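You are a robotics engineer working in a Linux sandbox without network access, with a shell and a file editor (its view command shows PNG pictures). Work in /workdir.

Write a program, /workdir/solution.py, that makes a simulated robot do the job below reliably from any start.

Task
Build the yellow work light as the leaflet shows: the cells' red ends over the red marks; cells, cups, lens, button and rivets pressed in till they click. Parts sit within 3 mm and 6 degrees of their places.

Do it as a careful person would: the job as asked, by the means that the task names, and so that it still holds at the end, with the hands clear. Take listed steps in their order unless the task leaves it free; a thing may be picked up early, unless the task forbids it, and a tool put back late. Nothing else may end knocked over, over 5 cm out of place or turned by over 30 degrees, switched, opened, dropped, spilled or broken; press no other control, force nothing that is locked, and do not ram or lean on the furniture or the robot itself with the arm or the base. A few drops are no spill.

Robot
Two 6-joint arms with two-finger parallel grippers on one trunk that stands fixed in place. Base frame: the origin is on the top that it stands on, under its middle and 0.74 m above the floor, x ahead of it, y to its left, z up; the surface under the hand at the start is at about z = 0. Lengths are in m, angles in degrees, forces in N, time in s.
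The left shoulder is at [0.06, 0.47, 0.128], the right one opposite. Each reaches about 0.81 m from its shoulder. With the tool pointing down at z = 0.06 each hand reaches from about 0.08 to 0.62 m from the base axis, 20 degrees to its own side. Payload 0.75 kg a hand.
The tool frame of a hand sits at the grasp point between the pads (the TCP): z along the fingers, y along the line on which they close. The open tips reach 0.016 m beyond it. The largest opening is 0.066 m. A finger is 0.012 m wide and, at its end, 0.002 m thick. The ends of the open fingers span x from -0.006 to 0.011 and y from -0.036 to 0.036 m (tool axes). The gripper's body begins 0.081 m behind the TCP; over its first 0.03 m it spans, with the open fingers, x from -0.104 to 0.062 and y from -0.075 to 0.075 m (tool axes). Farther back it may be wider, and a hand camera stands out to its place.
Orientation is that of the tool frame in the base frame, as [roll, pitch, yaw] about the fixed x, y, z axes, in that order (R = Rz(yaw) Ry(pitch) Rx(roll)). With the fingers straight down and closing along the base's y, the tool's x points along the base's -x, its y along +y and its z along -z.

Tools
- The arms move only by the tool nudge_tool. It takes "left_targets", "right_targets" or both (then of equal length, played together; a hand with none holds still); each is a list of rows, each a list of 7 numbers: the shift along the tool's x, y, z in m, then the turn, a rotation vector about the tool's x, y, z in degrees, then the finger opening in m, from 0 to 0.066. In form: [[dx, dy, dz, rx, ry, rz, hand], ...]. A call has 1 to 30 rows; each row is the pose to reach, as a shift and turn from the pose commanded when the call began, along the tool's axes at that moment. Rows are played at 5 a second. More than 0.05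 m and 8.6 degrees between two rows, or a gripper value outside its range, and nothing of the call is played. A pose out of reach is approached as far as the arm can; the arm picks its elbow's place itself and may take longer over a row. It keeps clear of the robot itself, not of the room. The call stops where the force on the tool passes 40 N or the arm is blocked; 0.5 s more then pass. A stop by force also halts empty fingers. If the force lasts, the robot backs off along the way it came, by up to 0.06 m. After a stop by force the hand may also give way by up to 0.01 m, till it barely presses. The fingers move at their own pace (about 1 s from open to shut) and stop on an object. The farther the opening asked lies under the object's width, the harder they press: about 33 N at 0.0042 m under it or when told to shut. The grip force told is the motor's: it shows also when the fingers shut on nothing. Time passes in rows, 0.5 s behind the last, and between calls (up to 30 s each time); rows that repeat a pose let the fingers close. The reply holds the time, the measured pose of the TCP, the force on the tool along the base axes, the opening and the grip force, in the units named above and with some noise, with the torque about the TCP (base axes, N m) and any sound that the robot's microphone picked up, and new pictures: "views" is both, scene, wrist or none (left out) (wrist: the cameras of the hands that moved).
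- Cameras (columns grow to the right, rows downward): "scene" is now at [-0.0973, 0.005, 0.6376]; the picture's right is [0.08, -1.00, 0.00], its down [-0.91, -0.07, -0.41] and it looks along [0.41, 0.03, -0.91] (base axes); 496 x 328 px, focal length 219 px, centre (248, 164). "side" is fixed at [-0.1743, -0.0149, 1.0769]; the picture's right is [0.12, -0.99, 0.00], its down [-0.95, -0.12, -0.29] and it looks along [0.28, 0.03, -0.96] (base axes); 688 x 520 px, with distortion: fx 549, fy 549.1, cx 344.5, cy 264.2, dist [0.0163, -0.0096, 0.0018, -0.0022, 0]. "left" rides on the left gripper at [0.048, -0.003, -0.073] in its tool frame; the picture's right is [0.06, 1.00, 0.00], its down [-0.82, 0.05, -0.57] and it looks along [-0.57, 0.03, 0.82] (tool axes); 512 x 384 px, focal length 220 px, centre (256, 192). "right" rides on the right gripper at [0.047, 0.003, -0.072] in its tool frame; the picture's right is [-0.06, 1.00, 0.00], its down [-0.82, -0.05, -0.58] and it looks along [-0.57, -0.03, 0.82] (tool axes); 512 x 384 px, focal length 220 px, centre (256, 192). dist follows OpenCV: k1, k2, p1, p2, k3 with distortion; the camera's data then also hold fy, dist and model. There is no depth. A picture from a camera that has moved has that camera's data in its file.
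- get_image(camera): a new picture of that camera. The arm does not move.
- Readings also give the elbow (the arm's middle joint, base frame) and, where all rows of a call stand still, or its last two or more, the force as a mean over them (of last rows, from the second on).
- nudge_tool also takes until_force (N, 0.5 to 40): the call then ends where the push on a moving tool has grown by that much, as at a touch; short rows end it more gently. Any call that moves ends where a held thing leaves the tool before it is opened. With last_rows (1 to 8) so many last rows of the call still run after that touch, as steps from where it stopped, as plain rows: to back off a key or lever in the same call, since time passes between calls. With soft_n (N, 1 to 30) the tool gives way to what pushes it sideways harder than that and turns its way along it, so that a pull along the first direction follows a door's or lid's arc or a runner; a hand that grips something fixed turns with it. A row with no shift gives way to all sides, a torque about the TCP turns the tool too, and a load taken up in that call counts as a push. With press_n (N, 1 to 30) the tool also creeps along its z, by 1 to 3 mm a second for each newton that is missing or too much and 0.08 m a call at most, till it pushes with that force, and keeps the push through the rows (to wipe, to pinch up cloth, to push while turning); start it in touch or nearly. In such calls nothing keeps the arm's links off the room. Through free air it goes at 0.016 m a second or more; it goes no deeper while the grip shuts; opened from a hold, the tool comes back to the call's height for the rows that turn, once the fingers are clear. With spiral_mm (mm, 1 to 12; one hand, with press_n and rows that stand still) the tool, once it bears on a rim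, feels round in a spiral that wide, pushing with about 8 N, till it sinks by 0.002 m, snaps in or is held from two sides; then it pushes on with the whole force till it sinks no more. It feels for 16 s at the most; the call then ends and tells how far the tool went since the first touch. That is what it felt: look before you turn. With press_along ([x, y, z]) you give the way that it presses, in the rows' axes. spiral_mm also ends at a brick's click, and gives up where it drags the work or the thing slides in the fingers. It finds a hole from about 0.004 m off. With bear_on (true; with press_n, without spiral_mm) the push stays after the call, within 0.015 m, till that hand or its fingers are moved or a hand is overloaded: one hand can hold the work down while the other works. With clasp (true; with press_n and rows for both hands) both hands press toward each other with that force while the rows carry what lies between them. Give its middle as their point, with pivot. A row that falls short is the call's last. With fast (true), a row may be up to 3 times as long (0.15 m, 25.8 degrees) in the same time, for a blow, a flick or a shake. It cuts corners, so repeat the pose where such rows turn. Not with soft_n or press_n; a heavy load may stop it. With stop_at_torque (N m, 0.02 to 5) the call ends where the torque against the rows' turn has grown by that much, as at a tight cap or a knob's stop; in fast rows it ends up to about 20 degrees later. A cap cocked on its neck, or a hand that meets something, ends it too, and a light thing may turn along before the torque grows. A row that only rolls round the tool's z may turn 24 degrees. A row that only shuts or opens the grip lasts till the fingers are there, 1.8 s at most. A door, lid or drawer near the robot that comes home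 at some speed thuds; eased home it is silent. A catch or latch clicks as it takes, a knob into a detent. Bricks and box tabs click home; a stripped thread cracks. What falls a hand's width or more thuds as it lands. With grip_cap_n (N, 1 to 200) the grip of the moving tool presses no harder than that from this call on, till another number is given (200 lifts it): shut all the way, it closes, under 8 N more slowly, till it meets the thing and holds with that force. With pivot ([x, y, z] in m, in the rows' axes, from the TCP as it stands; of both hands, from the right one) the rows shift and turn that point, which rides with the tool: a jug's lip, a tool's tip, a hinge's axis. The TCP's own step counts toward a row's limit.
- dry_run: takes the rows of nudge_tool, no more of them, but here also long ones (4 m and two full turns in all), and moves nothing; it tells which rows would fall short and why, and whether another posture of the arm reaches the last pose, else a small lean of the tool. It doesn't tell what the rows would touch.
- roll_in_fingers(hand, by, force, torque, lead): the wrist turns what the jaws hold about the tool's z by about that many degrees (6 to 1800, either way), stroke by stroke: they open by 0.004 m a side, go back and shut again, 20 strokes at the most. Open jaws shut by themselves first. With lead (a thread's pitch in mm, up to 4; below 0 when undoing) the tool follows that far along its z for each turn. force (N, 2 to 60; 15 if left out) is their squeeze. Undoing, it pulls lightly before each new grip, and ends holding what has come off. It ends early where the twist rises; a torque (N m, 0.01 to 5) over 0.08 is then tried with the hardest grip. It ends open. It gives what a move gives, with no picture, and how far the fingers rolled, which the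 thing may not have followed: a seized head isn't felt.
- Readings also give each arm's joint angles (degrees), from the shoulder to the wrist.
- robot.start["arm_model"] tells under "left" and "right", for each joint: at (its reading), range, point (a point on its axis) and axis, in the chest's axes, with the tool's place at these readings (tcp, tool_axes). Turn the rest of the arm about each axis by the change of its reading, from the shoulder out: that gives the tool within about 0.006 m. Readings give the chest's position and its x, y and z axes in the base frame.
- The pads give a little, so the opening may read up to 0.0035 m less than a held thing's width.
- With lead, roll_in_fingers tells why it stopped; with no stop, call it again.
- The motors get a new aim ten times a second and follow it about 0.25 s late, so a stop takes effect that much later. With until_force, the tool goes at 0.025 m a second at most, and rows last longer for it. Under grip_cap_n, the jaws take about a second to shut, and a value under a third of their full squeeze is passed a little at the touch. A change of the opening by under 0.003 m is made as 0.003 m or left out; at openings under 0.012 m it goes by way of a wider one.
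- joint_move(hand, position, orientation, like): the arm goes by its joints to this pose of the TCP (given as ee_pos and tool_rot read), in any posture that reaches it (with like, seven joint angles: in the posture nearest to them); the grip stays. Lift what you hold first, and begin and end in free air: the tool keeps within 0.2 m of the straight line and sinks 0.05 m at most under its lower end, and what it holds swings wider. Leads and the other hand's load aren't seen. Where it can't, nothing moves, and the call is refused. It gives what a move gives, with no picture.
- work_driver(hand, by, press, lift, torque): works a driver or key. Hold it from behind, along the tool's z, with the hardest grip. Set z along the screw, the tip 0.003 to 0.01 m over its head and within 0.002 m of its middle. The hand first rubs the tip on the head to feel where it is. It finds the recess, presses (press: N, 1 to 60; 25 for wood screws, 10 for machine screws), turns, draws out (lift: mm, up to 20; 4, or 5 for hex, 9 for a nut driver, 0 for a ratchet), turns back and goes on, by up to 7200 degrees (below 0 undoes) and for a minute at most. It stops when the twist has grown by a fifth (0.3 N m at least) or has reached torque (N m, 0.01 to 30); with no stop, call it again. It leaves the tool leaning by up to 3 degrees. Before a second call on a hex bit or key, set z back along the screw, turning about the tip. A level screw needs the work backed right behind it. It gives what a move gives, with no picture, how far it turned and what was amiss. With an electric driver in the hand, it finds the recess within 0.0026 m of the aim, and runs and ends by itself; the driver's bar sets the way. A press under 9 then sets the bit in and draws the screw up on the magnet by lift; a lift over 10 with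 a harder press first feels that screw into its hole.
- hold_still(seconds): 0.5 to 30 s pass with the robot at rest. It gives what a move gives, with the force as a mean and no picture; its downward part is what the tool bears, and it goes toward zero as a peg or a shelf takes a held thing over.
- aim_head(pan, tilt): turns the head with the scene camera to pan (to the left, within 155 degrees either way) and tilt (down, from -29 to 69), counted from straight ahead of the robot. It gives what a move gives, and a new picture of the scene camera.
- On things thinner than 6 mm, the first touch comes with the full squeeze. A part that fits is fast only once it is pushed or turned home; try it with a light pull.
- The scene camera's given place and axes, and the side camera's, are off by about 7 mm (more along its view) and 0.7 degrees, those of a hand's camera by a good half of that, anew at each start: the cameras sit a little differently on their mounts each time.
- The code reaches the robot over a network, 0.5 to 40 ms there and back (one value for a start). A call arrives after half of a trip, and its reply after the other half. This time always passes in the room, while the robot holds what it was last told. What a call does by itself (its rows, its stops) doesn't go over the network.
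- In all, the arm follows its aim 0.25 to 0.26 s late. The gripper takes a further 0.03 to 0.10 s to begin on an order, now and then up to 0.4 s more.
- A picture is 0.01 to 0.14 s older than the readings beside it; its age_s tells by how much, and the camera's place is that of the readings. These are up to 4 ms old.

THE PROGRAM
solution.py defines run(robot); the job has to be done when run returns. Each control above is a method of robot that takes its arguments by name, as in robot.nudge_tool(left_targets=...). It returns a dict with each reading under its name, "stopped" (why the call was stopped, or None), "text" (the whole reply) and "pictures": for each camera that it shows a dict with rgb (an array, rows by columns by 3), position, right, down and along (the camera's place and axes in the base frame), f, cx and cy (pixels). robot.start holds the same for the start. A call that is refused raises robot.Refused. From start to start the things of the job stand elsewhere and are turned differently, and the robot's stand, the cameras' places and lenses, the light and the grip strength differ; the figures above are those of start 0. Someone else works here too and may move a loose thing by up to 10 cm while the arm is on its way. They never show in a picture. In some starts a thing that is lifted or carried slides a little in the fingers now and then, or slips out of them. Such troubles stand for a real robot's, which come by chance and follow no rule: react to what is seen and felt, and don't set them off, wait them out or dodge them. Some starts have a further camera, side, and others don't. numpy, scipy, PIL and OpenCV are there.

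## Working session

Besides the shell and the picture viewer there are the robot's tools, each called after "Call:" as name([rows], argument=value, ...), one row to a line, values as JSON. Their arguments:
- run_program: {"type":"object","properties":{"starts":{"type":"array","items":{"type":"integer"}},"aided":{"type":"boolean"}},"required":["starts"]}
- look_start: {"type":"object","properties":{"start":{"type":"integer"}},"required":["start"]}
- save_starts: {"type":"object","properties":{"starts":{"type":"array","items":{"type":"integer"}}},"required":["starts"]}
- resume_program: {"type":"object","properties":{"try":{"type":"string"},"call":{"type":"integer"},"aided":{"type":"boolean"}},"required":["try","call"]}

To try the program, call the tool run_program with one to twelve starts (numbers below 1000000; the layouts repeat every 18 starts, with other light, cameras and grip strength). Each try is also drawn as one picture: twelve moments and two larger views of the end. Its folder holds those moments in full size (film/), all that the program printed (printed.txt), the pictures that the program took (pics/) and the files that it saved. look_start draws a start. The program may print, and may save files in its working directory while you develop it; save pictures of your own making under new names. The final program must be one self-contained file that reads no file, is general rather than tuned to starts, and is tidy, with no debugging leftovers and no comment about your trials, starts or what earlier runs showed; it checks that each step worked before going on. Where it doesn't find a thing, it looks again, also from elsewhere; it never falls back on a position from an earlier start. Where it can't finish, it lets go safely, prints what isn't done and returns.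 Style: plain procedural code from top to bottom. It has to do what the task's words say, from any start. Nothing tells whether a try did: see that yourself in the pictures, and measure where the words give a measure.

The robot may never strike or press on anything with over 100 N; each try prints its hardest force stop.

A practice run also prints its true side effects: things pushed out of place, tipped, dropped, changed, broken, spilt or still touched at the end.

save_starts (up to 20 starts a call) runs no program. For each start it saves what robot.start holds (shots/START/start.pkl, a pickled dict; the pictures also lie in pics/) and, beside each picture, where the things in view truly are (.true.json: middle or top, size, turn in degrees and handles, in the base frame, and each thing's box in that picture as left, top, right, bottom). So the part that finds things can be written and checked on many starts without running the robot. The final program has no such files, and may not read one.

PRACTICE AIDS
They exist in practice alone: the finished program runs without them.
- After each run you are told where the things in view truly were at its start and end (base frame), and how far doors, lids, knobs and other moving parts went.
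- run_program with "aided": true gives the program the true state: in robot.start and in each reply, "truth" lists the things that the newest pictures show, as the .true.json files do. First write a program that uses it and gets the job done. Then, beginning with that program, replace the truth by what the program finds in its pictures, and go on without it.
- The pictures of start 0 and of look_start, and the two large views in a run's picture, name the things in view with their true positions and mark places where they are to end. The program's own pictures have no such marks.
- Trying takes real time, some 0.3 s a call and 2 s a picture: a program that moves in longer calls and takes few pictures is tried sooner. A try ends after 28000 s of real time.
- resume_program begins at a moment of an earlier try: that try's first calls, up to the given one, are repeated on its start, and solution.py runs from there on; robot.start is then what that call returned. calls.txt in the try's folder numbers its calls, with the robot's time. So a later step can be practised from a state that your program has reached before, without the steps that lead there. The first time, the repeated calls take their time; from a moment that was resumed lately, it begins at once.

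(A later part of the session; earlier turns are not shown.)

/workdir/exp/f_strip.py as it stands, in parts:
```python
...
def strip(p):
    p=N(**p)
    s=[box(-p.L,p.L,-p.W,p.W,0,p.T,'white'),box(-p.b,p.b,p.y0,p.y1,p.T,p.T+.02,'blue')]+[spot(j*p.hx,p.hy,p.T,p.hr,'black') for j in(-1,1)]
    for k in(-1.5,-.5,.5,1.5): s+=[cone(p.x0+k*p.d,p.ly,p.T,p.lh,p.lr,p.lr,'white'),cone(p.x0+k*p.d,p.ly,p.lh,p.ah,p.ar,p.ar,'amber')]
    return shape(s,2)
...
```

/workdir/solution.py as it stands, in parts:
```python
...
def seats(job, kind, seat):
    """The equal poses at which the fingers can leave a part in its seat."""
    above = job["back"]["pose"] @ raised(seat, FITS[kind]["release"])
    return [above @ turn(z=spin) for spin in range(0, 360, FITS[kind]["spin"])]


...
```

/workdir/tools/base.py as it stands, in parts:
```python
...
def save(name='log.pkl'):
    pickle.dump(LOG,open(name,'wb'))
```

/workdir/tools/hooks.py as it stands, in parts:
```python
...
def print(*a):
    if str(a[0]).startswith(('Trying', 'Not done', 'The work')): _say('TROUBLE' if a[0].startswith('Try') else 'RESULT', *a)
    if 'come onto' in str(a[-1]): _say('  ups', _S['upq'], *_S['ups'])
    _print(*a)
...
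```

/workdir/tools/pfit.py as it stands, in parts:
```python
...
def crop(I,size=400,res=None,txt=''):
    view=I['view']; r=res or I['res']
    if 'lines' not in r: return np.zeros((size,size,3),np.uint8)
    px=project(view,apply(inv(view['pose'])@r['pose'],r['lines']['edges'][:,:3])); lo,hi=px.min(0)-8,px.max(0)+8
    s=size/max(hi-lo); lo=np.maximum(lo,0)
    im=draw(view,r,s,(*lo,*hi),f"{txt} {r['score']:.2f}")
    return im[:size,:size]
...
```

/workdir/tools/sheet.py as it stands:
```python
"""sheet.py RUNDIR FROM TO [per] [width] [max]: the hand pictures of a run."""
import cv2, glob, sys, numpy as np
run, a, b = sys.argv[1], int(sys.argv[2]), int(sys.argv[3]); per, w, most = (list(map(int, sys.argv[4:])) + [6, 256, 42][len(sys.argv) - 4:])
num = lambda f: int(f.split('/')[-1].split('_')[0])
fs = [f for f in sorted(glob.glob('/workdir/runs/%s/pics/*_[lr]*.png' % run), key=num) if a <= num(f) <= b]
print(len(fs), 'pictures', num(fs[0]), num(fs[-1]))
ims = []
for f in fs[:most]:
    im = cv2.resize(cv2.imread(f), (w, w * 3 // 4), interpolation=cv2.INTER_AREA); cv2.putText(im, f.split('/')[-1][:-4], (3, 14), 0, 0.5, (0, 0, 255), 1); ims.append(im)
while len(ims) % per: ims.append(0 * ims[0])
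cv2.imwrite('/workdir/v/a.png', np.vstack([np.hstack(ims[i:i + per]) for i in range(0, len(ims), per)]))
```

View /workdir/v/a.png

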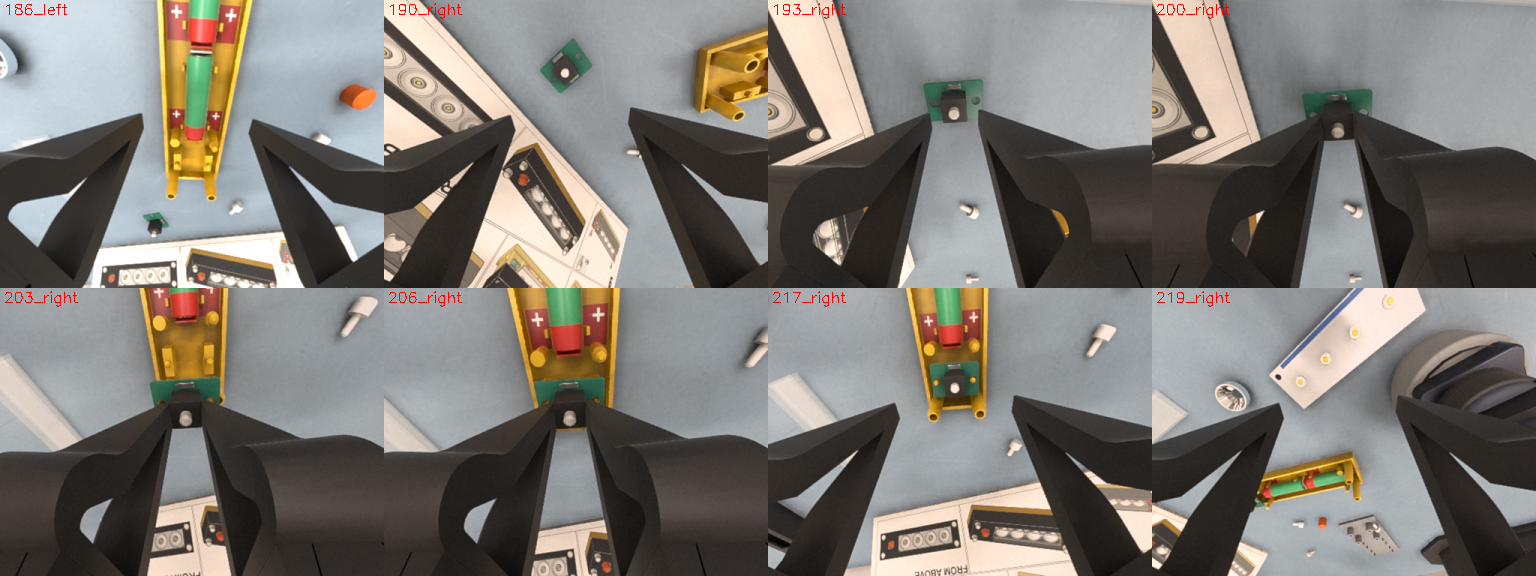

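```bash
cd /workdir; cat runs/051_start9400/printed.txt | head -5; cat > tools/measure.py <<'E'
"""measure.py FILE: end poses (mm) against the seats. Line: start; then kind x y z yaw; ..."""
import sys, numpy as np
SEATS = dict(cell=[(-59,0,13),(14,0,13)], switch=[(74,0,33.5)], strip=[(-17,0,25)], front=[(0,0,31)], cup=[(x-17,0,35.5) for x in (-51,-17,17,51)],
             lens=[(-17,0,50.5)], button=[(74,0,48.5)], rivet=[(96*i,19*j,45.5) for i in (-1,1) for j in (-1,1)])
SPIN = dict(cell=360, switch=180, strip=360, front=360, lens=180)
for line in open(sys.argv[1]):
    start, *items = [s.split() for s in line.strip().split(';')]
    _, bx, by, _, yaw = [items[0][0]] + list(map(float, items[0][1:]))
    c, s = np.cos(np.radians(yaw)), np.sin(np.radians(yaw))
    worst, turn, used = (0, ''), 0, set()
    for kind, *v in items[1:]:
        x, y, z, *a = map(float, v)
        p = np.array([c*(x-bx)+s*(y-by), -s*(x-bx)+c*(y-by), z])
        d = np.linalg.norm(np.array(SEATS[kind]) - p, axis=1)
        used.add((kind, d.argmin())); worst = max(worst, (round(d.min(), 1), kind))
        if kind in SPIN: turn = max(turn, abs((a[0]-yaw+SPIN[kind]/2) % SPIN[kind]-SPIN[kind]/2))
    print(start[0], 'seats filled', len(used), 'of 15; worst offset', *worst, '; worst turn', turn)
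E
cat > v/ends051.txt <<'E'
9389; back 231 37 22 -14; switch 303 19 34 165; strip 214 42 25 -14; front 231 37 31 -15; cell 245 34 14 -15; cell 174 52 13 -15; cup 165 54 36; cup 231 37 36; cup 264 29 36; cup 198 46 36; lens 214 42 51 165; button 303 19 49; rivet 329 32 46; rivet 133 43 46; rivet 143 80 46; rivet 319 -5 46
9390; back 245 -34 22 15; switch 317 -15 34 15; strip 229 -38 25 15; front 245 -34 31 15; cell 188 -49 13 15; cell 259 -30 13 15; cup 213 -43 36; cup 245 -34 36; cup 278 -25 36; cup 180 -51 36; lens 228 -38 51 15; button 317 -15 49; rivet 157 -77 46; rivet 147 -40 46; rivet 333 9 46
9391; back 241 34 22 -14; switch 313 15 34 165; strip 224 38 25 -14; front 241 33 31 -14; cell 255 30 13 -14; cell 184 48 13 -14; cup 175 51 36; cup 208 42 36; cup 274 26 36; cup 241 34 36; lens 225 38 51 -14; button 313 15 49; rivet 329 -9 46; rivet 153 76 46; rivet 339 28 46; rivet 143 39 46
9392; back 239 32 22 -15; switch 310 12 34 165; strip 222 37 25 -15; front 239 32 31 -15; cell 252 29 13 -15; cup 206 41 36; cup 272 23 36; cup 239 32 36; cup 173 50 36; lens 223 36 51 -15; button 310 12 49; rivet 326 -11 46; rivet 141 39 46; rivet 336 25 46; rivet 151 76 46
9393; back 237 29 22 -30; switch 301 -7 34 150; strip 222 38 25 -30; front 238 29 31 -30; cell 249 22 13 -30; cell 186 59 13 -29; cup 267 13 36; cup 237 30 36; cup 178 63 36; cup 208 47 36; lens 223 38 51 -30; button 301 -7 49; rivet 330 -2 46; rivet 311 -35 46; rivet 163 94 46; rivet 145 61 46
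9394; back 238 34 22 -15; switch 310 14 34 165; strip 222 38 25 -15; front 239 33 31 -15; cell 181 49 13 -15; cell 252 30 13 -15; cup 271 25 36; cup 206 43 36; cup 238 34 36; cup 173 52 36; lens 222 38 51 -15; button 310 14 49; rivet 326 -10 46; rivet 336 27 46; rivet 141 40 46; rivet 151 77 46
9395; back 218 -23 22 -149; switch 155 -61 34 32; strip 232 -14 25 -149; front 218 -23 31 -149; cell 206 -30 13 -149; cell 268 8 14 -149; cup 247 -5 36; cup 218 -23 36; cup 189 -40 36; cup 276 12 36; lens 232 -14 51 31; button 155 -61 49; rivet 145 -89 46; rivet 310 11 46; rivet 126 -56 46; rivet 290 43 46
9396; back 247 -39 22 -165; switch 176 -58 34 -165; strip 264 -35 25 -165; front 248 -39 31 -165; cell 234 -43 13 -165; cell 304 -24 13 -165; cup 215 -48 36; cup 247 -39 36; cup 313 -22 36; cup 280 -30 36; lens 264 -34 51 15; button 176 -58 49; rivet 335 4 46; rivet 345 -32 46; rivet 150 -46 46; rivet 160 -82 46
9397; back 172 61 22 90; switch 173 134 34 90; strip 172 43 25 90; front 172 60 31 90; cell 172 2 13 90; cell 172 75 13 90; cup 172 60 36; cup 173 94 36; cup 172 -8 36; cup 172 26 36; lens 172 43 51 -90; button 173 134 49; rivet 191 -36 46; rivet 153 -35 46; rivet 154 157 46; rivet 192 156 46
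9398; back 248 39 22 -14; switch 320 20 34 -14; strip 232 43 25 -14; front 248 39 31 -14; cell 191 53 13 -14; cell 262 35 13 -14; cup 182 56 36; cup 215 48 36; cup 281 31 36; cup 248 39 36; lens 232 43 51 166; button 320 20 49; rivet 337 -3 46; rivet 346 34 46; rivet 150 44 46; rivet 160 81 46
9399; back 247 136 22 4; switch 321 142 34 -176; strip 230 136 25 4; front 247 136 31 4; cell 261 137 13 4; cell 188 132 13 4; cup 281 139 36; cup 213 135 36; cup 179 132 36; cup 247 137 36; lens 230 135 51 4; button 321 142 49; rivet 344 124 46; rivet 150 149 46; rivet 341 162 46; rivet 152 111 46
9400; back 249 -29 22 14; switch 321 -12 34 -166; strip 232 -33 25 14; front 248 -29 31 14; cell 262 -26 13 14; cell 191 -43 13 14; cup 248 -29 36; cup 281 -21 36; cup 215 -37 36; cup 182 -45 36; lens 232 -33 51 -166; button 321 -12 49; rivet 160 -70 46; rivet 151 -34 46; rivet 346 -24 46; rivet 337 13 46
E
python3 tools/measure.py v/ends051.txt; for s in 9394 9395 9400 9391; do echo == $s; grep -vE '^[0-9]+ [0-9.]+ s [a-z_]+$' runs/051_start$s/calls.txt | head; done; md5sum solution.py runs/051_start9400/solution.py
```

```text
Trying again: stopped in row 5 (left hand): the held thing left the tool; the commanded pose is now the measured one
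Trying again: the rivet has moved
The work light is built.
9389 seats filled 15 of 15; worst offset 1.5 rivet ; worst turn 1.0
9390 seats filled 14 of 15; worst offset 1.0 cup ; worst turn 0
9391 seats filled 15 of 15; worst offset 1.5 rivet ; worst turn 1.0
9392 seats filled 14 of 15; worst offset 1.1 switch ; worst turn 0
9393 seats filled 15 of 15; worst offset 1.2 cup ; worst turn 1.0
9394 seats filled 15 of 15; worst offset 1.4 front ; worst turn 0
9395 seats filled 15 of 15; worst offset 1.3 cell ; worst turn 1.0
9396 seats filled 15 of 15; worst offset 1.0 rivet ; worst turn 0
9397 seats filled 15 of 15; worst offset 1.5 switch ; worst turn 0
9398 seats filled 15 of 15; worst offset 1.2 switch ; worst turn 0
9399 seats filled 15 of 15; worst offset 1.5 cup ; worst turn 0
9400 seats filled 15 of 15; worst offset 1.2 cup ; worst turn 0
== 9394
== 9395
== 9400
== 9391
fb3e34e30c71ecd2bb7e28dd8cbd5a15  solution.py
fb3e34e30c71ecd2bb7e28dd8cbd5a15  runs/051_start9400/solution.py
```

View /workdir/runs/051_start9395/film.png

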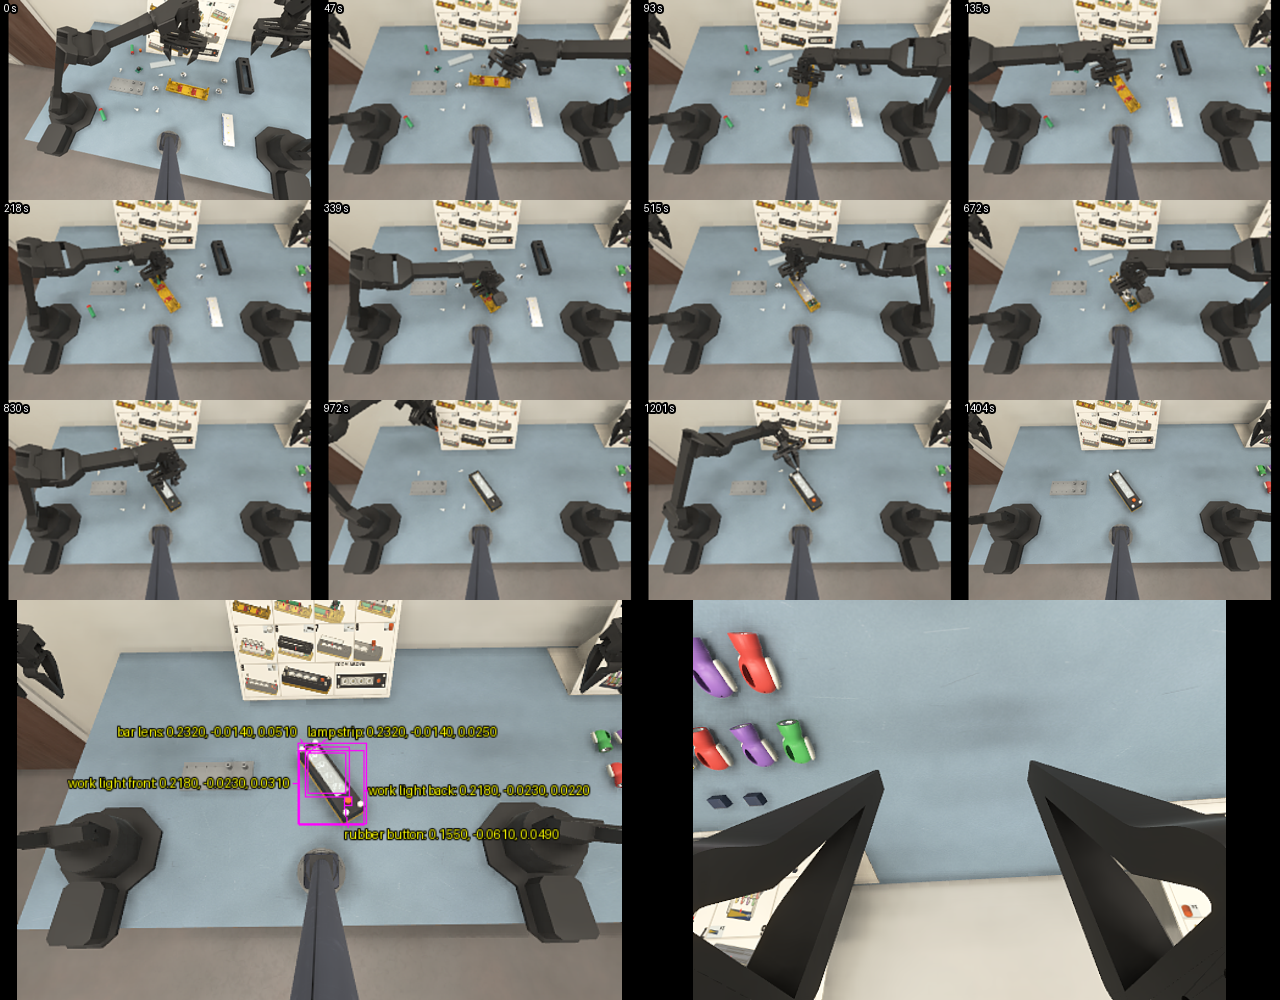

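Call:
run_program(starts=[9401,9402,9403,9404,9405,9406,9407,9408,9409,9410,9411,9412])

```text
start 9401: the program ran to its end; ended at 1246 s after 737 calls; force stops 0; side effects: none; picture: runs/052_start9401/film.png
truly, at the start (base frame, m): work light back middle [0.293, 0.061, 0.022], turned -94.0 degrees; switch board middle [0.197, 0.463, 0.012], turned -99.0 degrees; lamp strip middle [0.147, 0.064, 0.006], turned -96.0 degrees; work light front middle [0.389, -0.186, 0.017], turned -103.0 degrees; lithium cell middle [0.208, 0.153, 0.009], turned -89.0 degrees; lithium cell middle [0.377, 0.212, 0.009], turned -35.0 degrees; beam cup middle [0.182, -0.161, 0.008], turned -24.0 degrees; beam cup middle [0.518, -0.264, 0.008], turned -129.0 degrees; beam cup middle [0.208, -0.295, 0.008], turned 109.0 degrees; beam cup middle [0.283, -0.097, 0.008], turned -121.0 degrees; bar lens middle [0.4, 0.021, 0.006], turned 54.0 degrees; rubber button middle [0.474, 0.35, 0.009], turned 174.0 degrees; push rivet middle [0.085, 0.093, 0.006], turned 127.0 degrees; push rivet middle [0.423, 0.142, 0.006], turned -15.0 degrees; push rivet middle [0.441, 0.21, 0.006], turned -60.0 degrees; push rivet middle [0.121, 0.277, 0.006], turned -104.0 degrees
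truly, at the end (base frame, m): work light back middle [0.229, -0.027, 0.022], turned 29.0 degrees; switch board middle [0.294, 0.01, 0.034], turned -152.0 degrees; lamp strip middle [0.214, -0.035, 0.025], turned 29.0 degrees; work light front middle [0.228, -0.027, 0.031], turned 29.0 degrees; lithium cell middle [0.177, -0.055, 0.014], turned 29.0 degrees; lithium cell middle [0.241, -0.02, 0.013], turned 29.0 degrees; beam cup middle [0.199, -0.043, 0.036], turned 94.0 degrees; beam cup middle [0.259, -0.01, 0.036], turned -10.0 degrees; beam cup middle [0.17, -0.059, 0.036], turned -87.0 degrees; beam cup middle [0.229, -0.026, 0.036], turned -122.0 degrees; bar lens middle [0.214, -0.035, 0.051], turned 29.0 degrees; rubber button middle [0.294, 0.01, 0.049], turned -140.0 degrees; push rivet middle [0.136, -0.057, 0.046], turned -124.0 degrees; push rivet middle [0.303, 0.037, 0.046], turned 42.0 degrees; push rivet middle [0.322, 0.004, 0.046], turned 44.0 degrees; push rivet middle [0.154, -0.09, 0.046], turned -137.0 degrees
Trying again: the back has moved
The work light is built.

start 9402: the program ran to its end; ended at 1233 s after 700 calls; force stops 0; side effects: none; picture: runs/052_start9402/film.png
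truly, at the start (base frame, m): work light back middle [0.309, 0.009, 0.022], turned -50.0 degrees; switch board middle [0.474, 0.373, 0.012], turned 173.0 degrees; lamp strip middle [0.288, -0.254, 0.006], turned 149.0 degrees; work light front middle [0.485, -0.17, 0.017], turned 94.0 degrees; lithium cell middle [0.248, 0.436, 0.009], turned 168.0 degrees; lithium cell middle [0.136, 0.139, 0.009], turned 26.0 degrees; beam cup middle [0.392, -0.163, 0.008], turned -89.0 degrees; beam cup middle [0.134, -0.027, 0.008], turned 122.0 degrees; beam cup middle [0.401, -0.242, 0.008], turned -171.0 degrees; beam cup middle [0.448, -0.348, 0.008], turned 142.0 degrees; bar lens middle [0.473, 0.036, 0.006], turned 69.0 degrees; rubber button middle [0.289, 0.516, 0.009], turned 12.0 degrees; push rivet middle [0.448, 0.261, 0.006], turned 45.0 degrees; push rivet middle [0.49, 0.26, 0.006], turned 21.0 degrees; push rivet middle [0.459, 0.188, 0.006], turned 98.0 degrees; push rivet middle [0.329, 0.32, 0.012], turned 121.0 degrees
truly, at the end (base frame, m): work light back middle [0.239, 0.036, 0.022], turned 166.0 degrees; switch board middle [0.167, 0.054, 0.034], turned -14.0 degrees; lamp strip middle [0.255, 0.032, 0.025], turned 166.0 degrees; work light front middle [0.24, 0.037, 0.031], turned 166.0 degrees; lithium cell middle [0.296, 0.022, 0.013], turned 167.0 degrees; lithium cell middle [0.226, 0.04, 0.013], turned 166.0 degrees; beam cup middle [0.206, 0.044, 0.036], turned 32.0 degrees; beam cup middle [0.239, 0.036, 0.036], turned 168.0 degrees; beam cup middle [0.272, 0.028, 0.036], turned 160.0 degrees; beam cup middle [0.305, 0.02, 0.036], turned 113.0 degrees; bar lens middle [0.256, 0.033, 0.051], turned 166.0 degrees; rubber button middle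 [0.167, 0.054, 0.049], turned 162.0 degrees; push rivet middle [0.328, -0.005, 0.046], turned 45.0 degrees; push rivet middle [0.151, 0.078, 0.046], turned 98.0 degrees; push rivet middle [0.141, 0.041, 0.046], turned 132.0 degrees; push rivet middle [0.337, 0.032, 0.046], turned 40.0 degrees
Trying again: the lens is not in the fingers
The work light is built.

start 9403: the program ran to its end; ended at 1331 s after 911 calls; force stops 2, the hardest at 40 N; side effects: none; picture: runs/052_start9403/film.png
truly, at the start (base frame, m): work light back middle [0.271, 0.1, 0.022], turned -79.0 degrees; switch board middle [0.214, 0.513, 0.012], turned -101.0 degrees; lamp strip middle [0.193, -0.239, 0.006], turned 79.0 degrees; work light front middle [0.337, -0.293, 0.017], turned -95.0 degrees; lithium cell middle [0.363, 0.368, 0.009], turned -86.0 degrees; lithium cell middle [0.123, 0.084, 0.009], turned 57.0 degrees; beam cup middle [0.143, -0.076, 0.008], turned 143.0 degrees; beam cup middle [0.18, 0.048, 0.008], turned 86.0 degrees; beam cup middle [0.193, 0.098, 0.008], turned 91.0 degrees; beam cup middle [0.241, -0.046, 0.008], turned -95.0 degrees; bar lens middle [0.434, 0.161, 0.006], turned 76.0 degrees; rubber button middle [0.052, 0.285, 0.009], turned -69.0 degrees; push rivet middle [0.317, 0.242, 0.006], turned 23.0 degrees; push rivet middle [0.218, 0.397, 0.012], turned -3.0 degrees; push rivet middle [0.123, 0.023, 0.006], turned 157.0 degrees; push rivet middle [0.413, 0.265, 0.006], turned 64.0 degrees
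truly, at the end (base frame, m): work light back middle [0.278, 0.094, 0.022], turned -80.0 degrees; switch board middle [0.291, 0.021, 0.034], turned -80.0 degrees; lamp strip middle [0.276, 0.111, 0.025], turned -80.0 degrees; work light front middle [0.279, 0.094, 0.031], turned -80.0 degrees; lithium cell middle [0.268, 0.152, 0.013], turned -80.0 degrees; lithium cell middle [0.281, 0.08, 0.013], turned -80.0 degrees; beam cup middle [0.267, 0.161, 0.036], turned -42.0 degrees; beam cup middle [0.278, 0.094, 0.036], turned 96.0 degrees; beam cup middle [0.273, 0.127, 0.036], turned -124.0 degrees; beam cup middle [0.284, 0.06, 0.036], turned -101.0 degrees; bar lens middle [0.276, 0.111, 0.051], turned 100.0 degrees; rubber button middle [0.291, 0.021, 0.049], turned -59.0 degrees; push rivet middle [0.243, 0.185, 0.046], turned 161.0 degrees; push rivet middle [0.314, 0.003, 0.046], turned 11.0 degrees; push rivet middle [0.277, -0.004, 0.046], turned -125.0 degrees; push rivet middle [0.28, 0.192, 0.046], turned 100.0 degrees
Trying again: the rivet is not in the fingers
The work light is built.

start 9404: the program ran to its end; ended at 1220 s after 810 calls; force stops 0; side effects: none; picture: runs/052_start9404/film.png
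truly, at the start (base frame, m): work light back middle [0.336, -0.081, 0.022], turned -104.0 degrees; switch board middle [0.436, -0.148, 0.012], turned -9.0 degrees; lamp strip middle [0.318, -0.482, 0.006], turned -7.0 degrees; work light front middle [0.494, -0.32, 0.017], turned -85.0 degrees; lithium cell middle [0.425, 0.046, 0.009], turned 74.0 degrees; lithium cell middle [0.41, 0.189, 0.009], turned -106.0 degrees; beam cup middle [0.485, 0.003, 0.008], turned -22.0 degrees; beam cup middle [0.119, -0.19, 0.008], turned -67.0 degrees; beam cup middle [0.291, -0.312, 0.008], turned 47.0 degrees; beam cup middle [0.215, -0.204, 0.008], turned -113.0 degrees; bar lens middle [0.506, -0.123, 0.006], turned 95.0 degrees; rubber button middle [0.221, 0.365, 0.009], turned 136.0 degrees; push rivet middle [0.178, 0.252, 0.006], turned 168.0 degrees; push rivet middle [0.246, -0.123, 0.006], turned 135.0 degrees; push rivet middle [0.212, -0.011, 0.006], turned 151.0 degrees; push rivet middle [0.136, 0.229, 0.006], turned 52.0 degrees
truly, at the end (base frame, m): work light back middle [0.25, -0.04, 0.022], turned 15.0 degrees; switch board middle [0.321, -0.021, 0.034], turned 14.0 degrees; lamp strip middle [0.233, -0.044, 0.025], turned 15.0 degrees; work light front middle [0.25, -0.04, 0.031], turned 15.0 degrees; lithium cell middle [0.263, -0.037, 0.013], turned 15.0 degrees; beam cup middle [0.282, -0.031, 0.036], turned -40.0 degrees; beam cup middle [0.217, -0.048, 0.036], turned 36.0 degrees; beam cup middle [0.184, -0.057, 0.036], turned -150.0 degrees; beam cup middle [0.25, -0.04, 0.036], turned -132.0 degrees; bar lens middle [0.233, -0.044, 0.051], turned -165.0 degrees; rubber button middle [0.321, -0.021, 0.049], turned -180.0 degrees; push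 rivet middle [0.152, -0.046, 0.046], turned -117.0 degrees; push rivet middle [0.338, 0.002, 0.046], turned 108.0 degrees; push rivet middle [0.161, -0.083, 0.046], turned -109.0 degrees; push rivet middle [0.347, -0.035, 0.046], turned 34.0 degrees; key torch middle [0.284, -0.79, 0.011], turned 71.0 degrees
The work light is built.

start 9405: the program ran to its end; ended at 1167 s after 659 calls; force stops 0; side effects: none; picture: runs/052_start9405/film.png
truly, at the start (base frame, m): work light back middle [0.186, -0.089, 0.022], turned -84.0 degrees; switch board middle [0.022, 0.125, 0.012], turned 158.0 degrees; lamp strip middle [0.121, -0.301, 0.006], turned -152.0 degrees; work light front middle [0.316, -0.476, 0.017], turned 143.0 degrees; lithium cell middle [0.352, 0.326, 0.009], turned 54.0 degrees; lithium cell middle [0.06, 0.221, 0.009], turned 139.0 degrees; beam cup middle [0.335, -0.043, 0.008], turned -149.0 degrees; beam cup middle [0.295, -0.16, 0.008], turned -145.0 degrees; beam cup middle [0.064, -0.188, 0.008], turned 73.0 degrees; beam cup middle [0.491, -0.34, 0.008], turned -77.0 degrees; bar lens middle [0.39, 0.084, 0.006], turned -81.0 degrees; rubber button middle [0.283, -0.085, 0.009], turned 138.0 degrees; push rivet middle [0.252, 0.017, 0.006], turned 47.0 degrees; push rivet middle [0.352, -0.128, 0.006], turned 130.0 degrees; push rivet middle [0.101, -0.034, 0.006], turned 10.0 degrees; push rivet middle [0.281, 0.058, 0.006], turned 21.0 degrees
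truly, at the end (base frame, m): work light back middle [0.187, -0.091, 0.022], turned -84.0 degrees; switch board middle [0.196, -0.164, 0.034], turned -84.0 degrees; lamp strip middle [0.186, -0.073, 0.025], turned -84.0 degrees; work light front middle [0.188, -0.091, 0.031], turned -84.0 degrees; lithium cell middle [0.189, -0.104, 0.013], turned -84.0 degrees; lithium cell middle [0.181, -0.032, 0.013], turned -84.0 degrees; beam cup middle [0.191, -0.124, 0.036], turned 82.0 degrees; beam cup middle [0.184, -0.056, 0.036], turned -107.0 degrees; beam cup middle [0.18, -0.023, 0.036], turned 80.0 degrees; beam cup middle [0.188, -0.09, 0.036], turned 8.0 degrees; bar lens middle [0.186, -0.074, 0.051], turned -84.0 degrees; rubber button middle [0.196, -0.164, 0.049], turned -6.0 degrees; push rivet middle [0.216, -0.184, 0.046], turned 58.0 degrees; push rivet middle [0.179, -0.188, 0.046], turned -106.0 degrees; push rivet middle [0.158, 0.003, 0.046], turned 89.0 degrees; push rivet middle [0.196, 0.007, 0.046], turned 28.0 degrees
Trying again: the front has moved
The work light is built.

start 9406: the program ran to its end; ended at 1186 s after 694 calls; force stops 0; side effects: none; picture: runs/052_start9406/film.png
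truly, at the start (base frame, m): work light back middle [0.335, -0.045, 0.022], turned -93.0 degrees; switch board middle [0.464, 0.26, 0.012], turned -71.0 degrees; lamp strip middle [0.268, -0.268, 0.006], turned -167.0 degrees; work light front middle [0.442, -0.385, 0.017], turned 80.0 degrees; lithium cell middle [0.154, 0.342, 0.009], turned 174.0 degrees; lithium cell middle [0.199, -0.001, 0.009], turned -108.0 degrees; beam cup middle [0.265, -0.13, 0.008], turned -53.0 degrees; beam cup middle [0.402, -0.175, 0.008], turned 106.0 degrees; beam cup middle [0.562, -0.34, 0.008], turned -62.0 degrees; beam cup middle [0.312, -0.394, 0.008], turned -140.0 degrees; bar lens middle [0.407, 0.089, 0.006], turned 85.0 degrees; rubber button middle [0.373, 0.191, 0.009], turned -77.0 degrees; push rivet middle [0.157, 0.062, 0.006], turned -137.0 degrees; push rivet middle [0.178, 0.16, 0.006], turned 166.0 degrees; push rivet middle [0.302, -0.189, 0.006], turned -135.0 degrees; push rivet middle [0.188, -0.173, 0.006], turned 143.0 degrees
truly, at the end (base frame, m): work light back middle [0.24, -0.038, 0.022], turned 13.0 degrees; switch board middle [0.312, -0.02, 0.034], turned 13.0 degrees; lamp strip middle [0.223, -0.041, 0.025], turned 13.0 degrees; work light front middle [0.24, -0.038, 0.031], turned 13.0 degrees; lithium cell middle [0.253, -0.034, 0.013], turned 13.0 degrees; lithium cell middle [0.182, -0.051, 0.013], turned 13.0 degrees; beam cup middle [0.206, -0.045, 0.036], turned 66.0 degrees; beam cup middle [0.239, -0.037, 0.036], turned 105.0 degrees; beam cup middle [0.272, -0.03, 0.036], turned -34.0 degrees; beam cup middle [0.173, -0.053, 0.036], turned 38.0 degrees; bar lens middle [0.223, -0.041, 0.051], turned 13.0 degrees; rubber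 button middle [0.312, -0.02, 0.049], turned -48.0 degrees; push rivet middle [0.329, 0.003, 0.046], turned 164.0 degrees; push rivet middle [0.142, -0.041, 0.046], turned -118.0 degrees; push rivet middle [0.337, -0.034, 0.046], turned -47.0 degrees; push rivet middle [0.151, -0.078, 0.046], turned -109.0 degrees
The work light is built.

start 9407: the program ran to its end; ended at 1311 s after 764 calls; force stops 0; side effects: none; picture: runs/052_start9407/film.png
truly, at the start (base frame, m): work light back middle [0.338, -0.051, 0.022], turned -85.0 degrees; switch board middle [0.461, 0.311, 0.012], turned 123.0 degrees; lamp strip middle [0.186, -0.275, 0.006], turned 172.0 degrees; work light front middle [0.289, -0.452, 0.017], turned -143.0 degrees; lithium cell middle [0.401, 0.082, 0.009], turned 92.0 degrees; lithium cell middle [0.094, 0.266, 0.009], turned 34.0 degrees; beam cup middle [0.232, -0.004, 0.008], turned 4.0 degrees; beam cup middle [0.177, -0.031, 0.008], turned -150.0 degrees; beam cup middle [0.53, -0.405, 0.008], turned 71.0 degrees; beam cup middle [0.248, -0.151, 0.008], turned -26.0 degrees; bar lens middle [0.472, 0.067, 0.006], turned -87.0 degrees; rubber button middle [0.272, -0.036, 0.009], turned -96.0 degrees; push rivet middle [0.467, -0.093, 0.006], turned 72.0 degrees; push rivet middle [0.126, 0.033, 0.006], turned -105.0 degrees; push rivet middle [0.21, 0.102, 0.006], turned 142.0 degrees; push rivet middle [0.477, 0.2, 0.006], turned 55.0 degrees
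truly, at the end (base frame, m): work light back middle [0.234, 0.035, 0.022], turned -13.0 degrees; switch board middle [0.306, 0.019, 0.034], turned 167.0 degrees; lamp strip middle [0.217, 0.04, 0.025], turned -13.0 degrees; work light front middle [0.234, 0.036, 0.031], turned -13.0 degrees; lithium cell middle [0.247, 0.032, 0.013], turned -13.0 degrees; lithium cell middle [0.176, 0.048, 0.013], turned -13.0 degrees; beam cup middle [0.167, 0.051, 0.036], turned 94.0 degrees; beam cup middle [0.233, 0.036, 0.036], turned -117.0 degrees; beam cup middle [0.267, 0.028, 0.036], turned 74.0 degrees; beam cup middle [0.2, 0.043, 0.036], turned 66.0 degrees; bar lens middle [0.217, 0.039, 0.051], turned 167.0 degrees; rubber button middle [0.306, 0.019, 0.049], turned -25.0 degrees; push rivet middle [0.323, -0.005, 0.046], turned -22.0 degrees; push rivet middle [0.332, 0.032, 0.046], turned -55.0 degrees; push rivet middle [0.136, 0.038, 0.046], turned 128.0 degrees; push rivet middle [0.144, 0.075, 0.046], turned 152.0 degrees
The work light is built.

start 9408: the program ran to its end; ended at 1316 s after 740 calls; force stops 0; side effects: none; picture: runs/052_start9408/film.png
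truly, at the start (base frame, m): work light back middle [0.353, 0.195, 0.022], turned -97.0 degrees; switch board middle [0.423, 0.002, 0.012], turned -27.0 degrees; lamp strip middle [0.335, -0.019, 0.006], turned 86.0 degrees; work light front middle [0.43, -0.2, 0.017], turned -171.0 degrees; lithium cell middle [0.229, 0.545, 0.009], turned 158.0 degrees; lithium cell middle [0.474, 0.285, 0.009], turned 57.0 degrees; beam cup middle [0.176, 0.039, 0.008], turned -48.0 degrees; beam cup middle [0.449, 0.198, 0.008], turned 109.0 degrees; beam cup middle [0.485, -0.035, 0.008], turned 90.0 degrees; beam cup middle [0.257, -0.26, 0.008], turned -178.0 degrees; bar lens middle [0.272, 0.21, 0.006], turned 95.0 degrees; rubber button middle [0.368, 0.496, 0.009], turned 47.0 degrees; push rivet middle [0.424, 0.36, 0.006], turned -151.0 degrees; push rivet middle [0.504, 0.162, 0.006], turned 66.0 degrees; push rivet middle [0.24, 0.064, 0.006], turned 141.0 degrees; push rivet middle [0.465, 0.069, 0.006], turned 106.0 degrees
truly, at the end (base frame, m): work light back middle [0.243, -0.034, 0.022], turned 12.0 degrees; switch board middle [0.316, -0.018, 0.034], turned 12.0 degrees; lamp strip middle [0.227, -0.037, 0.025], turned 12.0 degrees; work light front middle [0.243, -0.034, 0.031], turned 12.0 degrees; lithium cell middle [0.185, -0.047, 0.013], turned 12.0 degrees; lithium cell middle [0.257, -0.031, 0.014], turned 12.0 degrees; beam cup middle [0.21, -0.041, 0.036], turned -123.0 degrees; beam cup middle [0.243, -0.034, 0.036], turned 124.0 degrees; beam cup middle [0.277, -0.026, 0.036], turned 73.0 degrees; beam cup middle [0.177, -0.048, 0.036], turned -26.0 degrees; bar lens middle [0.226, -0.038, 0.051], turned 12.0 degrees; rubber button middle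 [0.316, -0.018, 0.049], turned 60.0 degrees; push rivet middle [0.153, -0.073, 0.046], turned -166.0 degrees; push rivet middle [0.341, -0.032, 0.046], turned 43.0 degrees; push rivet middle [0.145, -0.036, 0.046], turned -151.0 degrees; push rivet middle [0.333, 0.005, 0.046], turned 57.0 degrees
The work light is built.

start 9409: the program ran to its end; ended at 1248 s after 837 calls; force stops 0; side effects: none; picture: runs/052_start9409/film.png
truly, at the start (base frame, m): work light back middle [0.142, 0.129, 0.022], turned -106.0 degrees; switch board middle [-0.018, 0.191, 0.012], turned 32.0 degrees; lamp strip middle [0.186, -0.163, 0.006], turned -61.0 degrees; work light front middle [0.391, -0.254, 0.017], turned 40.0 degrees; lithium cell middle [0.36, 0.271, 0.009], turned 28.0 degrees; lithium cell middle [0.242, 0.332, 0.014], turned 149.0 degrees; beam cup middle [0.209, -0.393, 0.008], turned 160.0 degrees; beam cup middle [0.252, 0.166, 0.008], turned -151.0 degrees; beam cup middle [0.356, -0.072, 0.008], turned -80.0 degrees; beam cup middle [0.014, -0.088, 0.008], turned 72.0 degrees; bar lens middle [0.335, 0.037, 0.006], turned -155.0 degrees; rubber button middle [-0.018, 0.282, 0.009], turned 97.0 degrees; push rivet middle [0.422, 0.229, 0.006], turned 23.0 degrees; push rivet middle [0.345, 0.113, 0.006], turned -61.0 degrees; push rivet middle [0.33, 0.201, 0.006], turned 93.0 degrees; leaflet middle [0.546, 0.068, 0.133], turned -90.0 degrees
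truly, at the end (base frame, m): work light back middle [0.242, 0.032, 0.022], turned -14.0 degrees; switch board middle [0.314, 0.014, 0.034], turned 166.0 degrees; lamp strip middle [0.226, 0.036, 0.025], turned -14.0 degrees; work light front middle [0.242, 0.032, 0.031], turned -14.0 degrees; lithium cell middle [0.256, 0.029, 0.013], turned -14.0 degrees; lithium cell middle [0.185, 0.046, 0.013], turned -14.0 degrees; beam cup middle [0.176, 0.048, 0.036], turned -65.0 degrees; beam cup middle [0.209, 0.04, 0.036], turned 89.0 degrees; beam cup middle [0.275, 0.023, 0.036], turned -141.0 degrees; beam cup middle [0.242, 0.032, 0.036], turned -77.0 degrees; bar lens middle [0.226, 0.036, 0.051], turned -14.0 degrees; rubber button middle [0.314, 0.014, 0.049], turned -173.0 degrees; push rivet middle [0.331, -0.01, 0.046], turned -144.0 degrees; push rivet middle [0.34, 0.027, 0.046], turned 84.0 degrees; push rivet middle [0.144, 0.037, 0.046], turned 121.0 degrees; key torch middle [0.284, -0.69, 0.011], turned 71.0 degrees
The work light is built.

start 9410: the program ran to its end; ended at 1128 s after 650 calls; force stops 0; side effects: none; picture: runs/052_start9410/film.png
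truly, at the start (base frame, m): work light back middle [0.18, 0.036, 0.022], turned 156.0 degrees; switch board middle [0.434, -0.072, 0.012], turned -84.0 degrees; lamp strip middle [0.067, -0.089, 0.006], turned -175.0 degrees; work light front middle [0.434, -0.365, 0.017], turned -1.0 degrees; lithium cell middle [0.218, 0.43, 0.009], turned -155.0 degrees; lithium cell middle [0.059, 0.191, 0.009], turned -63.0 degrees; beam cup middle [0.268, -0.31, 0.008], turned 106.0 degrees; beam cup middle [0.188, -0.111, 0.008], turned -28.0 degrees; beam cup middle [0.267, -0.228, 0.008], turned 152.0 degrees; beam cup middle [0.213, -0.351, 0.008], turned 17.0 degrees; bar lens middle [0.329, -0.146, 0.006], turned 179.0 degrees; rubber button middle [0.276, 0.157, 0.009], turned -123.0 degrees; push rivet middle [0.323, 0.136, 0.006], turned 13.0 degrees; push rivet middle [0.191, 0.224, 0.012], turned -94.0 degrees; push rivet middle [0.417, 0.05, 0.006], turned 28.0 degrees; push rivet middle [0.396, 0.265, 0.006], turned 124.0 degrees
truly, at the end (base frame, m): work light back middle [0.237, 0.031, 0.022], turned 165.0 degrees; switch board middle [0.166, 0.05, 0.034], turned -15.0 degrees; lamp strip middle [0.253, 0.026, 0.025], turned 165.0 degrees; work light front middle [0.237, 0.031, 0.031], turned 165.0 degrees; lithium cell middle [0.294, 0.016, 0.013], turned 165.0 degrees; lithium cell middle [0.223, 0.035, 0.013], turned 165.0 degrees; beam cup middle [0.269, 0.022, 0.036], turned 61.0 degrees; beam cup middle [0.204, 0.04, 0.036], turned 60.0 degrees; beam cup middle [0.236, 0.031, 0.036], turned -134.0 degrees; beam cup middle [0.302, 0.013, 0.036], turned -45.0 degrees; bar lens middle [0.254, 0.026, 0.051], turned 165.0 degrees; rubber button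 middle [0.166, 0.05, 0.049], turned 101.0 degrees; push rivet middle [0.149, 0.075, 0.046], turned 118.0 degrees; push rivet middle [0.335, 0.024, 0.046], turned 58.0 degrees; push rivet middle [0.139, 0.038, 0.046], turned 152.0 degrees; push rivet middle [0.325, -0.013, 0.046], turned -46.0 degrees
The work light is built.

start 9411: the program ran to its end; ended at 1181 s after 736 calls; force stops 0; side effects: none; picture: runs/052_start9411/film.png
truly, at the start (base frame, m): work light back middle [0.272, 0.02, 0.022], turned 82.0 degrees; switch board middle [0.081, 0.051, 0.012], turned -157.0 degrees; lamp strip middle [0.111, -0.244, 0.006], turned 138.0 degrees; work light front middle [0.362, -0.214, 0.017], turned -77.0 degrees; lithium cell middle [0.32, 0.201, 0.009], turned -19.0 degrees; lithium cell middle [-0.034, 0.164, 0.009], turned 52.0 degrees; beam cup middle [0.15, -0.077, 0.008], turned 159.0 degrees; beam cup middle [0.275, -0.136, 0.008], turned -131.0 degrees; beam cup middle [0.146, -0.367, 0.008], turned 102.0 degrees; beam cup middle [0.408, -0.38, 0.008], turned 102.0 degrees; bar lens middle [0.372, -0.006, 0.006], turned -88.0 degrees; rubber button middle [0.329, 0.327, 0.009], turned -36.0 degrees; push rivet middle [0.38, 0.2, 0.006], turned 120.0 degrees; push rivet middle [0.175, 0.36, 0.006], turned -81.0 degrees; push rivet middle [0.189, 0.42, 0.006], turned 29.0 degrees; push rivet middle [0.161, 0.044, 0.006], turned 69.0 degrees
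truly, at the end (base frame, m): work light back middle [0.237, 0.026, 0.022], turned -29.0 degrees; switch board middle [0.301, -0.01, 0.034], turned 151.0 degrees; lamp strip middle [0.222, 0.034, 0.025], turned -29.0 degrees; work light front middle [0.237, 0.025, 0.031], turned -29.0 degrees; lithium cell middle [0.249, 0.019, 0.013], turned -29.0 degrees; lithium cell middle [0.185, 0.054, 0.013], turned -29.0 degrees; beam cup middle [0.267, 0.009, 0.036], turned -156.0 degrees; beam cup middle [0.237, 0.026, 0.036], turned -41.0 degrees; beam cup middle [0.178, 0.059, 0.036], turned -152.0 degrees; beam cup middle [0.207, 0.042, 0.036], turned -137.0 degrees; bar lens middle [0.222, 0.034, 0.051], turned -29.0 degrees; rubber button middle [0.301, -0.01, 0.049], turned -36.0 degrees; push rivet middle [0.33, -0.004, 0.046], turned 94.0 degrees; push rivet middle [0.312, -0.037, 0.046], turned -29.0 degrees; push rivet middle [0.162, 0.089, 0.046], turned 106.0 degrees; push rivet middle [0.144, 0.056, 0.046], turned 152.0 degrees
The work light is built.

start 9412: the program ran to its end; ended at 1176 s after 677 calls; force stops 0; side effects: none; picture: runs/052_start9412/film.png
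truly, at the start (base frame, m): work light back middle [0.286, 0.068, 0.022], turned 158.0 degrees; switch board middle [0.407, 0.203, 0.012], turned 20.0 degrees; lamp strip middle [0.132, -0.101, 0.006], turned 92.0 degrees; work light front middle [0.404, -0.327, 0.017], turned 76.0 degrees; lithium cell middle [0.228, 0.215, 0.015], turned 78.0 degrees; lithium cell middle [0.36, 0.424, 0.009], turned 177.0 degrees; beam cup middle [0.212, -0.035, 0.008], turned 56.0 degrees; beam cup middle [0.354, -0.478, 0.008], turned -22.0 degrees; beam cup middle [0.311, -0.119, 0.008], turned -45.0 degrees; beam cup middle [0.228, -0.249, 0.008], turned -176.0 degrees; bar lens middle [0.447, 0.001, 0.006], turned 78.0 degrees; rubber button middle [0.088, 0.235, 0.009], turned 151.0 degrees; push rivet middle [0.318, 0.258, 0.006], turned 37.0 degrees; push rivet middle [0.396, 0.316, 0.006], turned -19.0 degrees; push rivet middle [0.311, -0.037, 0.006], turned -123.0 degrees; push rivet middle [0.283, 0.375, 0.006], turned 71.0 degrees
truly, at the end (base frame, m): work light back middle [0.237, 0.032, 0.022], turned -16.0 degrees; switch board middle [0.308, 0.012, 0.034], turned -16.0 degrees; lamp strip middle [0.221, 0.036, 0.025], turned -16.0 degrees; work light front middle [0.238, 0.032, 0.031], turned -16.0 degrees; lithium cell middle [0.181, 0.048, 0.014], turned -16.0 degrees; lithium cell middle [0.251, 0.028, 0.013], turned -16.0 degrees; beam cup middle [0.27, 0.022, 0.036], turned 115.0 degrees; beam cup middle [0.205, 0.041, 0.036], turned 127.0 degrees; beam cup middle [0.237, 0.032, 0.036], turned -92.0 degrees; beam cup middle [0.172, 0.05, 0.036], turned -72.0 degrees; bar lens middle [0.221, 0.036, 0.051], turned 164.0 degrees; rubber button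 middle [0.308, 0.012, 0.049], turned -135.0 degrees; push rivet middle [0.324, -0.013, 0.046], turned 17.0 degrees; push rivet middle [0.335, 0.024, 0.046], turned 74.0 degrees; push rivet middle [0.14, 0.04, 0.046], turned 153.0 degrees; push rivet middle [0.15, 0.076, 0.046], turned 117.0 degrees
The work light is built.
```

```bash
cd /workdir; cat > v/ends052.txt <<'E'
9401; back 229 -27 22 29; switch 294 10 34 -152; strip 214 -35 25 29; front 228 -27 31 29; cell 177 -55 14 29; cell 241 -20 13 29; cup 199 -43 36; cup 259 -10 36; cup 170 -59 36; cup 229 -26 36; lens 214 -35 51 29; button 294 10 49; rivet 136 -57 46; rivet 303 37 46; rivet 322 4 46; rivet 154 -90 46
9402; back 239 36 22 166; switch 167 54 34 -14; strip 255 32 25 166; front 240 37 31 166; cell 296 22 13 167; cell 226 40 13 166; cup 206 44 36; cup 239 36 36; cup 272 28 36; cup 305 20 36; lens 256 33 51 166; button 167 54 49; rivet 328 -5 46; rivet 151 78 46; rivet 141 41 46; rivet 337 32 46
9403; back 278 94 22 -80; switch 291 21 34 -80; strip 276 111 25 -80; front 279 94 31 -80; cell 268 152 13 -80; cell 281 80 13 -80; cup 267 161 36; cup 278 94 36; cup 273 127 36; cup 284 60 36; lens 276 111 51 100; button 291 21 49; rivet 243 185 46; rivet 314 3 46; rivet 277 -4 46; rivet 280 192 46
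9404; back 250 -40 22 15; switch 321 -21 34 14; strip 233 -44 25 15; front 250 -40 31 15; cell 263 -37 13 15; cup 282 -31 36; cup 217 -48 36; cup 184 -57 36; cup 250 -40 36; lens 233 -44 51 -165; button 321 -21 49; rivet 152 -46 46; rivet 338 2 46; rivet 161 -83 46; rivet 347 -35 46
9405; back 187 -91 22 -84; switch 196 -164 34 -84; strip 186 -73 25 -84; front 188 -91 31 -84; cell 189 -104 13 -84; cell 181 -32 13 -84; cup 191 -124 36; cup 184 -56 36; cup 180 -23 36; cup 188 -90 36; lens 186 -74 51 -84; button 196 -164 49; rivet 216 -184 46; rivet 179 -188 46; rivet 158 3 46; rivet 196 7 46
9406; back 240 -38 22 13; switch 312 -20 34 13; strip 223 -41 25 13; front 240 -38 31 13; cell 253 -34 13 13; cell 182 -51 13 13; cup 206 -45 36; cup 239 -37 36; cup 272 -30 36; cup 173 -53 36; lens 223 -41 51 13; button 312 -20 49; rivet 329 3 46; rivet 142 -41 46; rivet 337 -34 46; rivet 151 -78 46
9407; back 234 35 22 -13; switch 306 19 34 167; strip 217 40 25 -13; front 234 36 31 -13; cell 247 32 13 -13; cell 176 48 13 -13; cup 167 51 36; cup 233 36 36; cup 267 28 36; cup 200 43 36; lens 217 39 51 167; button 306 19 49; rivet 323 -5 46; rivet 332 32 46; rivet 136 38 46; rivet 144 75 46
9408; back 243 -34 22 12; switch 316 -18 34 12; strip 227 -37 25 12; front 243 -34 31 12; cell 185 -47 13 12; cell 257 -31 14 12; cup 210 -41 36; cup 243 -34 36; cup 277 -26 36; cup 177 -48 36; lens 226 -38 51 12; button 316 -18 49; rivet 153 -73 46; rivet 341 -32 46; rivet 145 -36 46; rivet 333 5 46
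9409; back 242 32 22 -14; switch 314 14 34 166; strip 226 36 25 -14; front 242 32 31 -14; cell 256 29 13 -14; cell 185 46 13 -14; cup 176 48 36; cup 209 40 36; cup 275 23 36; cup 242 32 36; lens 226 36 51 -14; button 314 14 49; rivet 331 -10 46; rivet 340 27 46; rivet 144 37 46
9410; back 237 31 22 165; switch 166 50 34 -15; strip 253 26 25 165; front 237 31 31 165; cell 294 16 13 165; cell 223 35 13 165; cup 269 22 36; cup 204 40 36; cup 236 31 36; cup 302 13 36; lens 254 26 51 165; button 166 50 49; rivet 149 75 46; rivet 335 24 46; rivet 139 38 46; rivet 325 -13 46
9411; back 237 26 22 -29; switch 301 -10 34 151; strip 222 34 25 -29; front 237 25 31 -29; cell 249 19 13 -29; cell 185 54 13 -29; cup 267 9 36; cup 237 26 36; cup 178 59 36; cup 207 42 36; lens 222 34 51 -29; button 301 -10 49; rivet 330 -4 46; rivet 312 -37 46; rivet 162 89 46; rivet 144 56 46
9412; back 237 32 22 -16; switch 308 12 34 -16; strip 221 36 25 -16; front 238 32 31 -16; cell 181 48 14 -16; cell 251 28 13 -16; cup 270 22 36; cup 205 41 36; cup 237 32 36; cup 172 50 36; lens 221 36 51 164; button 308 12 49; rivet 324 -13 46; rivet 335 24 46; rivet 140 40 46; rivet 150 76 46
E
python3 tools/measure.py v/ends052.txt; md5sum solution.py runs/052_start9412/solution.py; grep -n "not in the fingers\|left the tool" solution.py; grep -nE "open\(|truth|pickle|imwrite|np\.save|np\.load" solution.py
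python3 tools/sheet.py 052_start9404 120 215 8 192 24; cp v/a.png v/b.png
python3 - <<'E'
import glob,os
from PIL import Image
def pics(d): return sorted(glob.glob(d+'/pics/*_[lr]*.png'), key=lambda p:int(os.path.basename(p).split('_')[0]))
a=pics('runs/052_start9409')[-2:]
ims=[Image.open(p).convert('RGB') for p in a]
f=Image.open(sorted(glob.glob('runs/052_start9409/film/11_*'))[0]).convert('RGB')
w,h=f.size
c=f.crop((int(w*.36),int(h*.26),int(w*.58),int(h*.58))); c=c.resize((int(c.width*384/c.height),384),Image.LANCZOS)
o=Image.new('RGB',(1024+c.width,384))
o.paste(ims[0],(0,0));o.paste(ims[1],(512,0));o.paste(c,(1024,0));o.save('v/r9409.png')
E
```

```text
9401 seats filled 15 of 15; worst offset 1.3 switch ; worst turn 1.0
9402 seats filled 15 of 15; worst offset 1.4 front ; worst turn 1.0
9403 seats filled 15 of 15; worst offset 1.2 rivet ; worst turn 0
9404 seats filled 14 of 15; worst offset 1.7 rivet ; worst turn 1.0
9405 seats filled 15 of 15; worst offset 1.5 switch ; worst turn 0
9406 seats filled 15 of 15; worst offset 1.5 cup ; worst turn 0
9407 seats filled 15 of 15; worst offset 1.5 cup ; worst turn 0
9408 seats filled 15 of 15; worst offset 1.3 cup ; worst turn 0
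9409 seats filled 14 of 15; worst offset 0.9 cup ; worst turn 0
9410 seats filled 15 of 15; worst offset 1.1 cup ; worst turn 0
9411 seats filled 15 of 15; worst offset 1.0 front ; worst turn 0
9412 seats filled 15 of 15; worst offset 1.3 cell ; worst turn 0
fb3e34e30c71ecd2bb7e28dd8cbd5a15  solution.py
fb3e34e30c71ecd2bb7e28dd8cbd5a15  runs/052_start9412/solution.py
940:        raise Trouble("the %s is not in the fingers" % arm["held"]["kind"])
19 pictures 123 215
```

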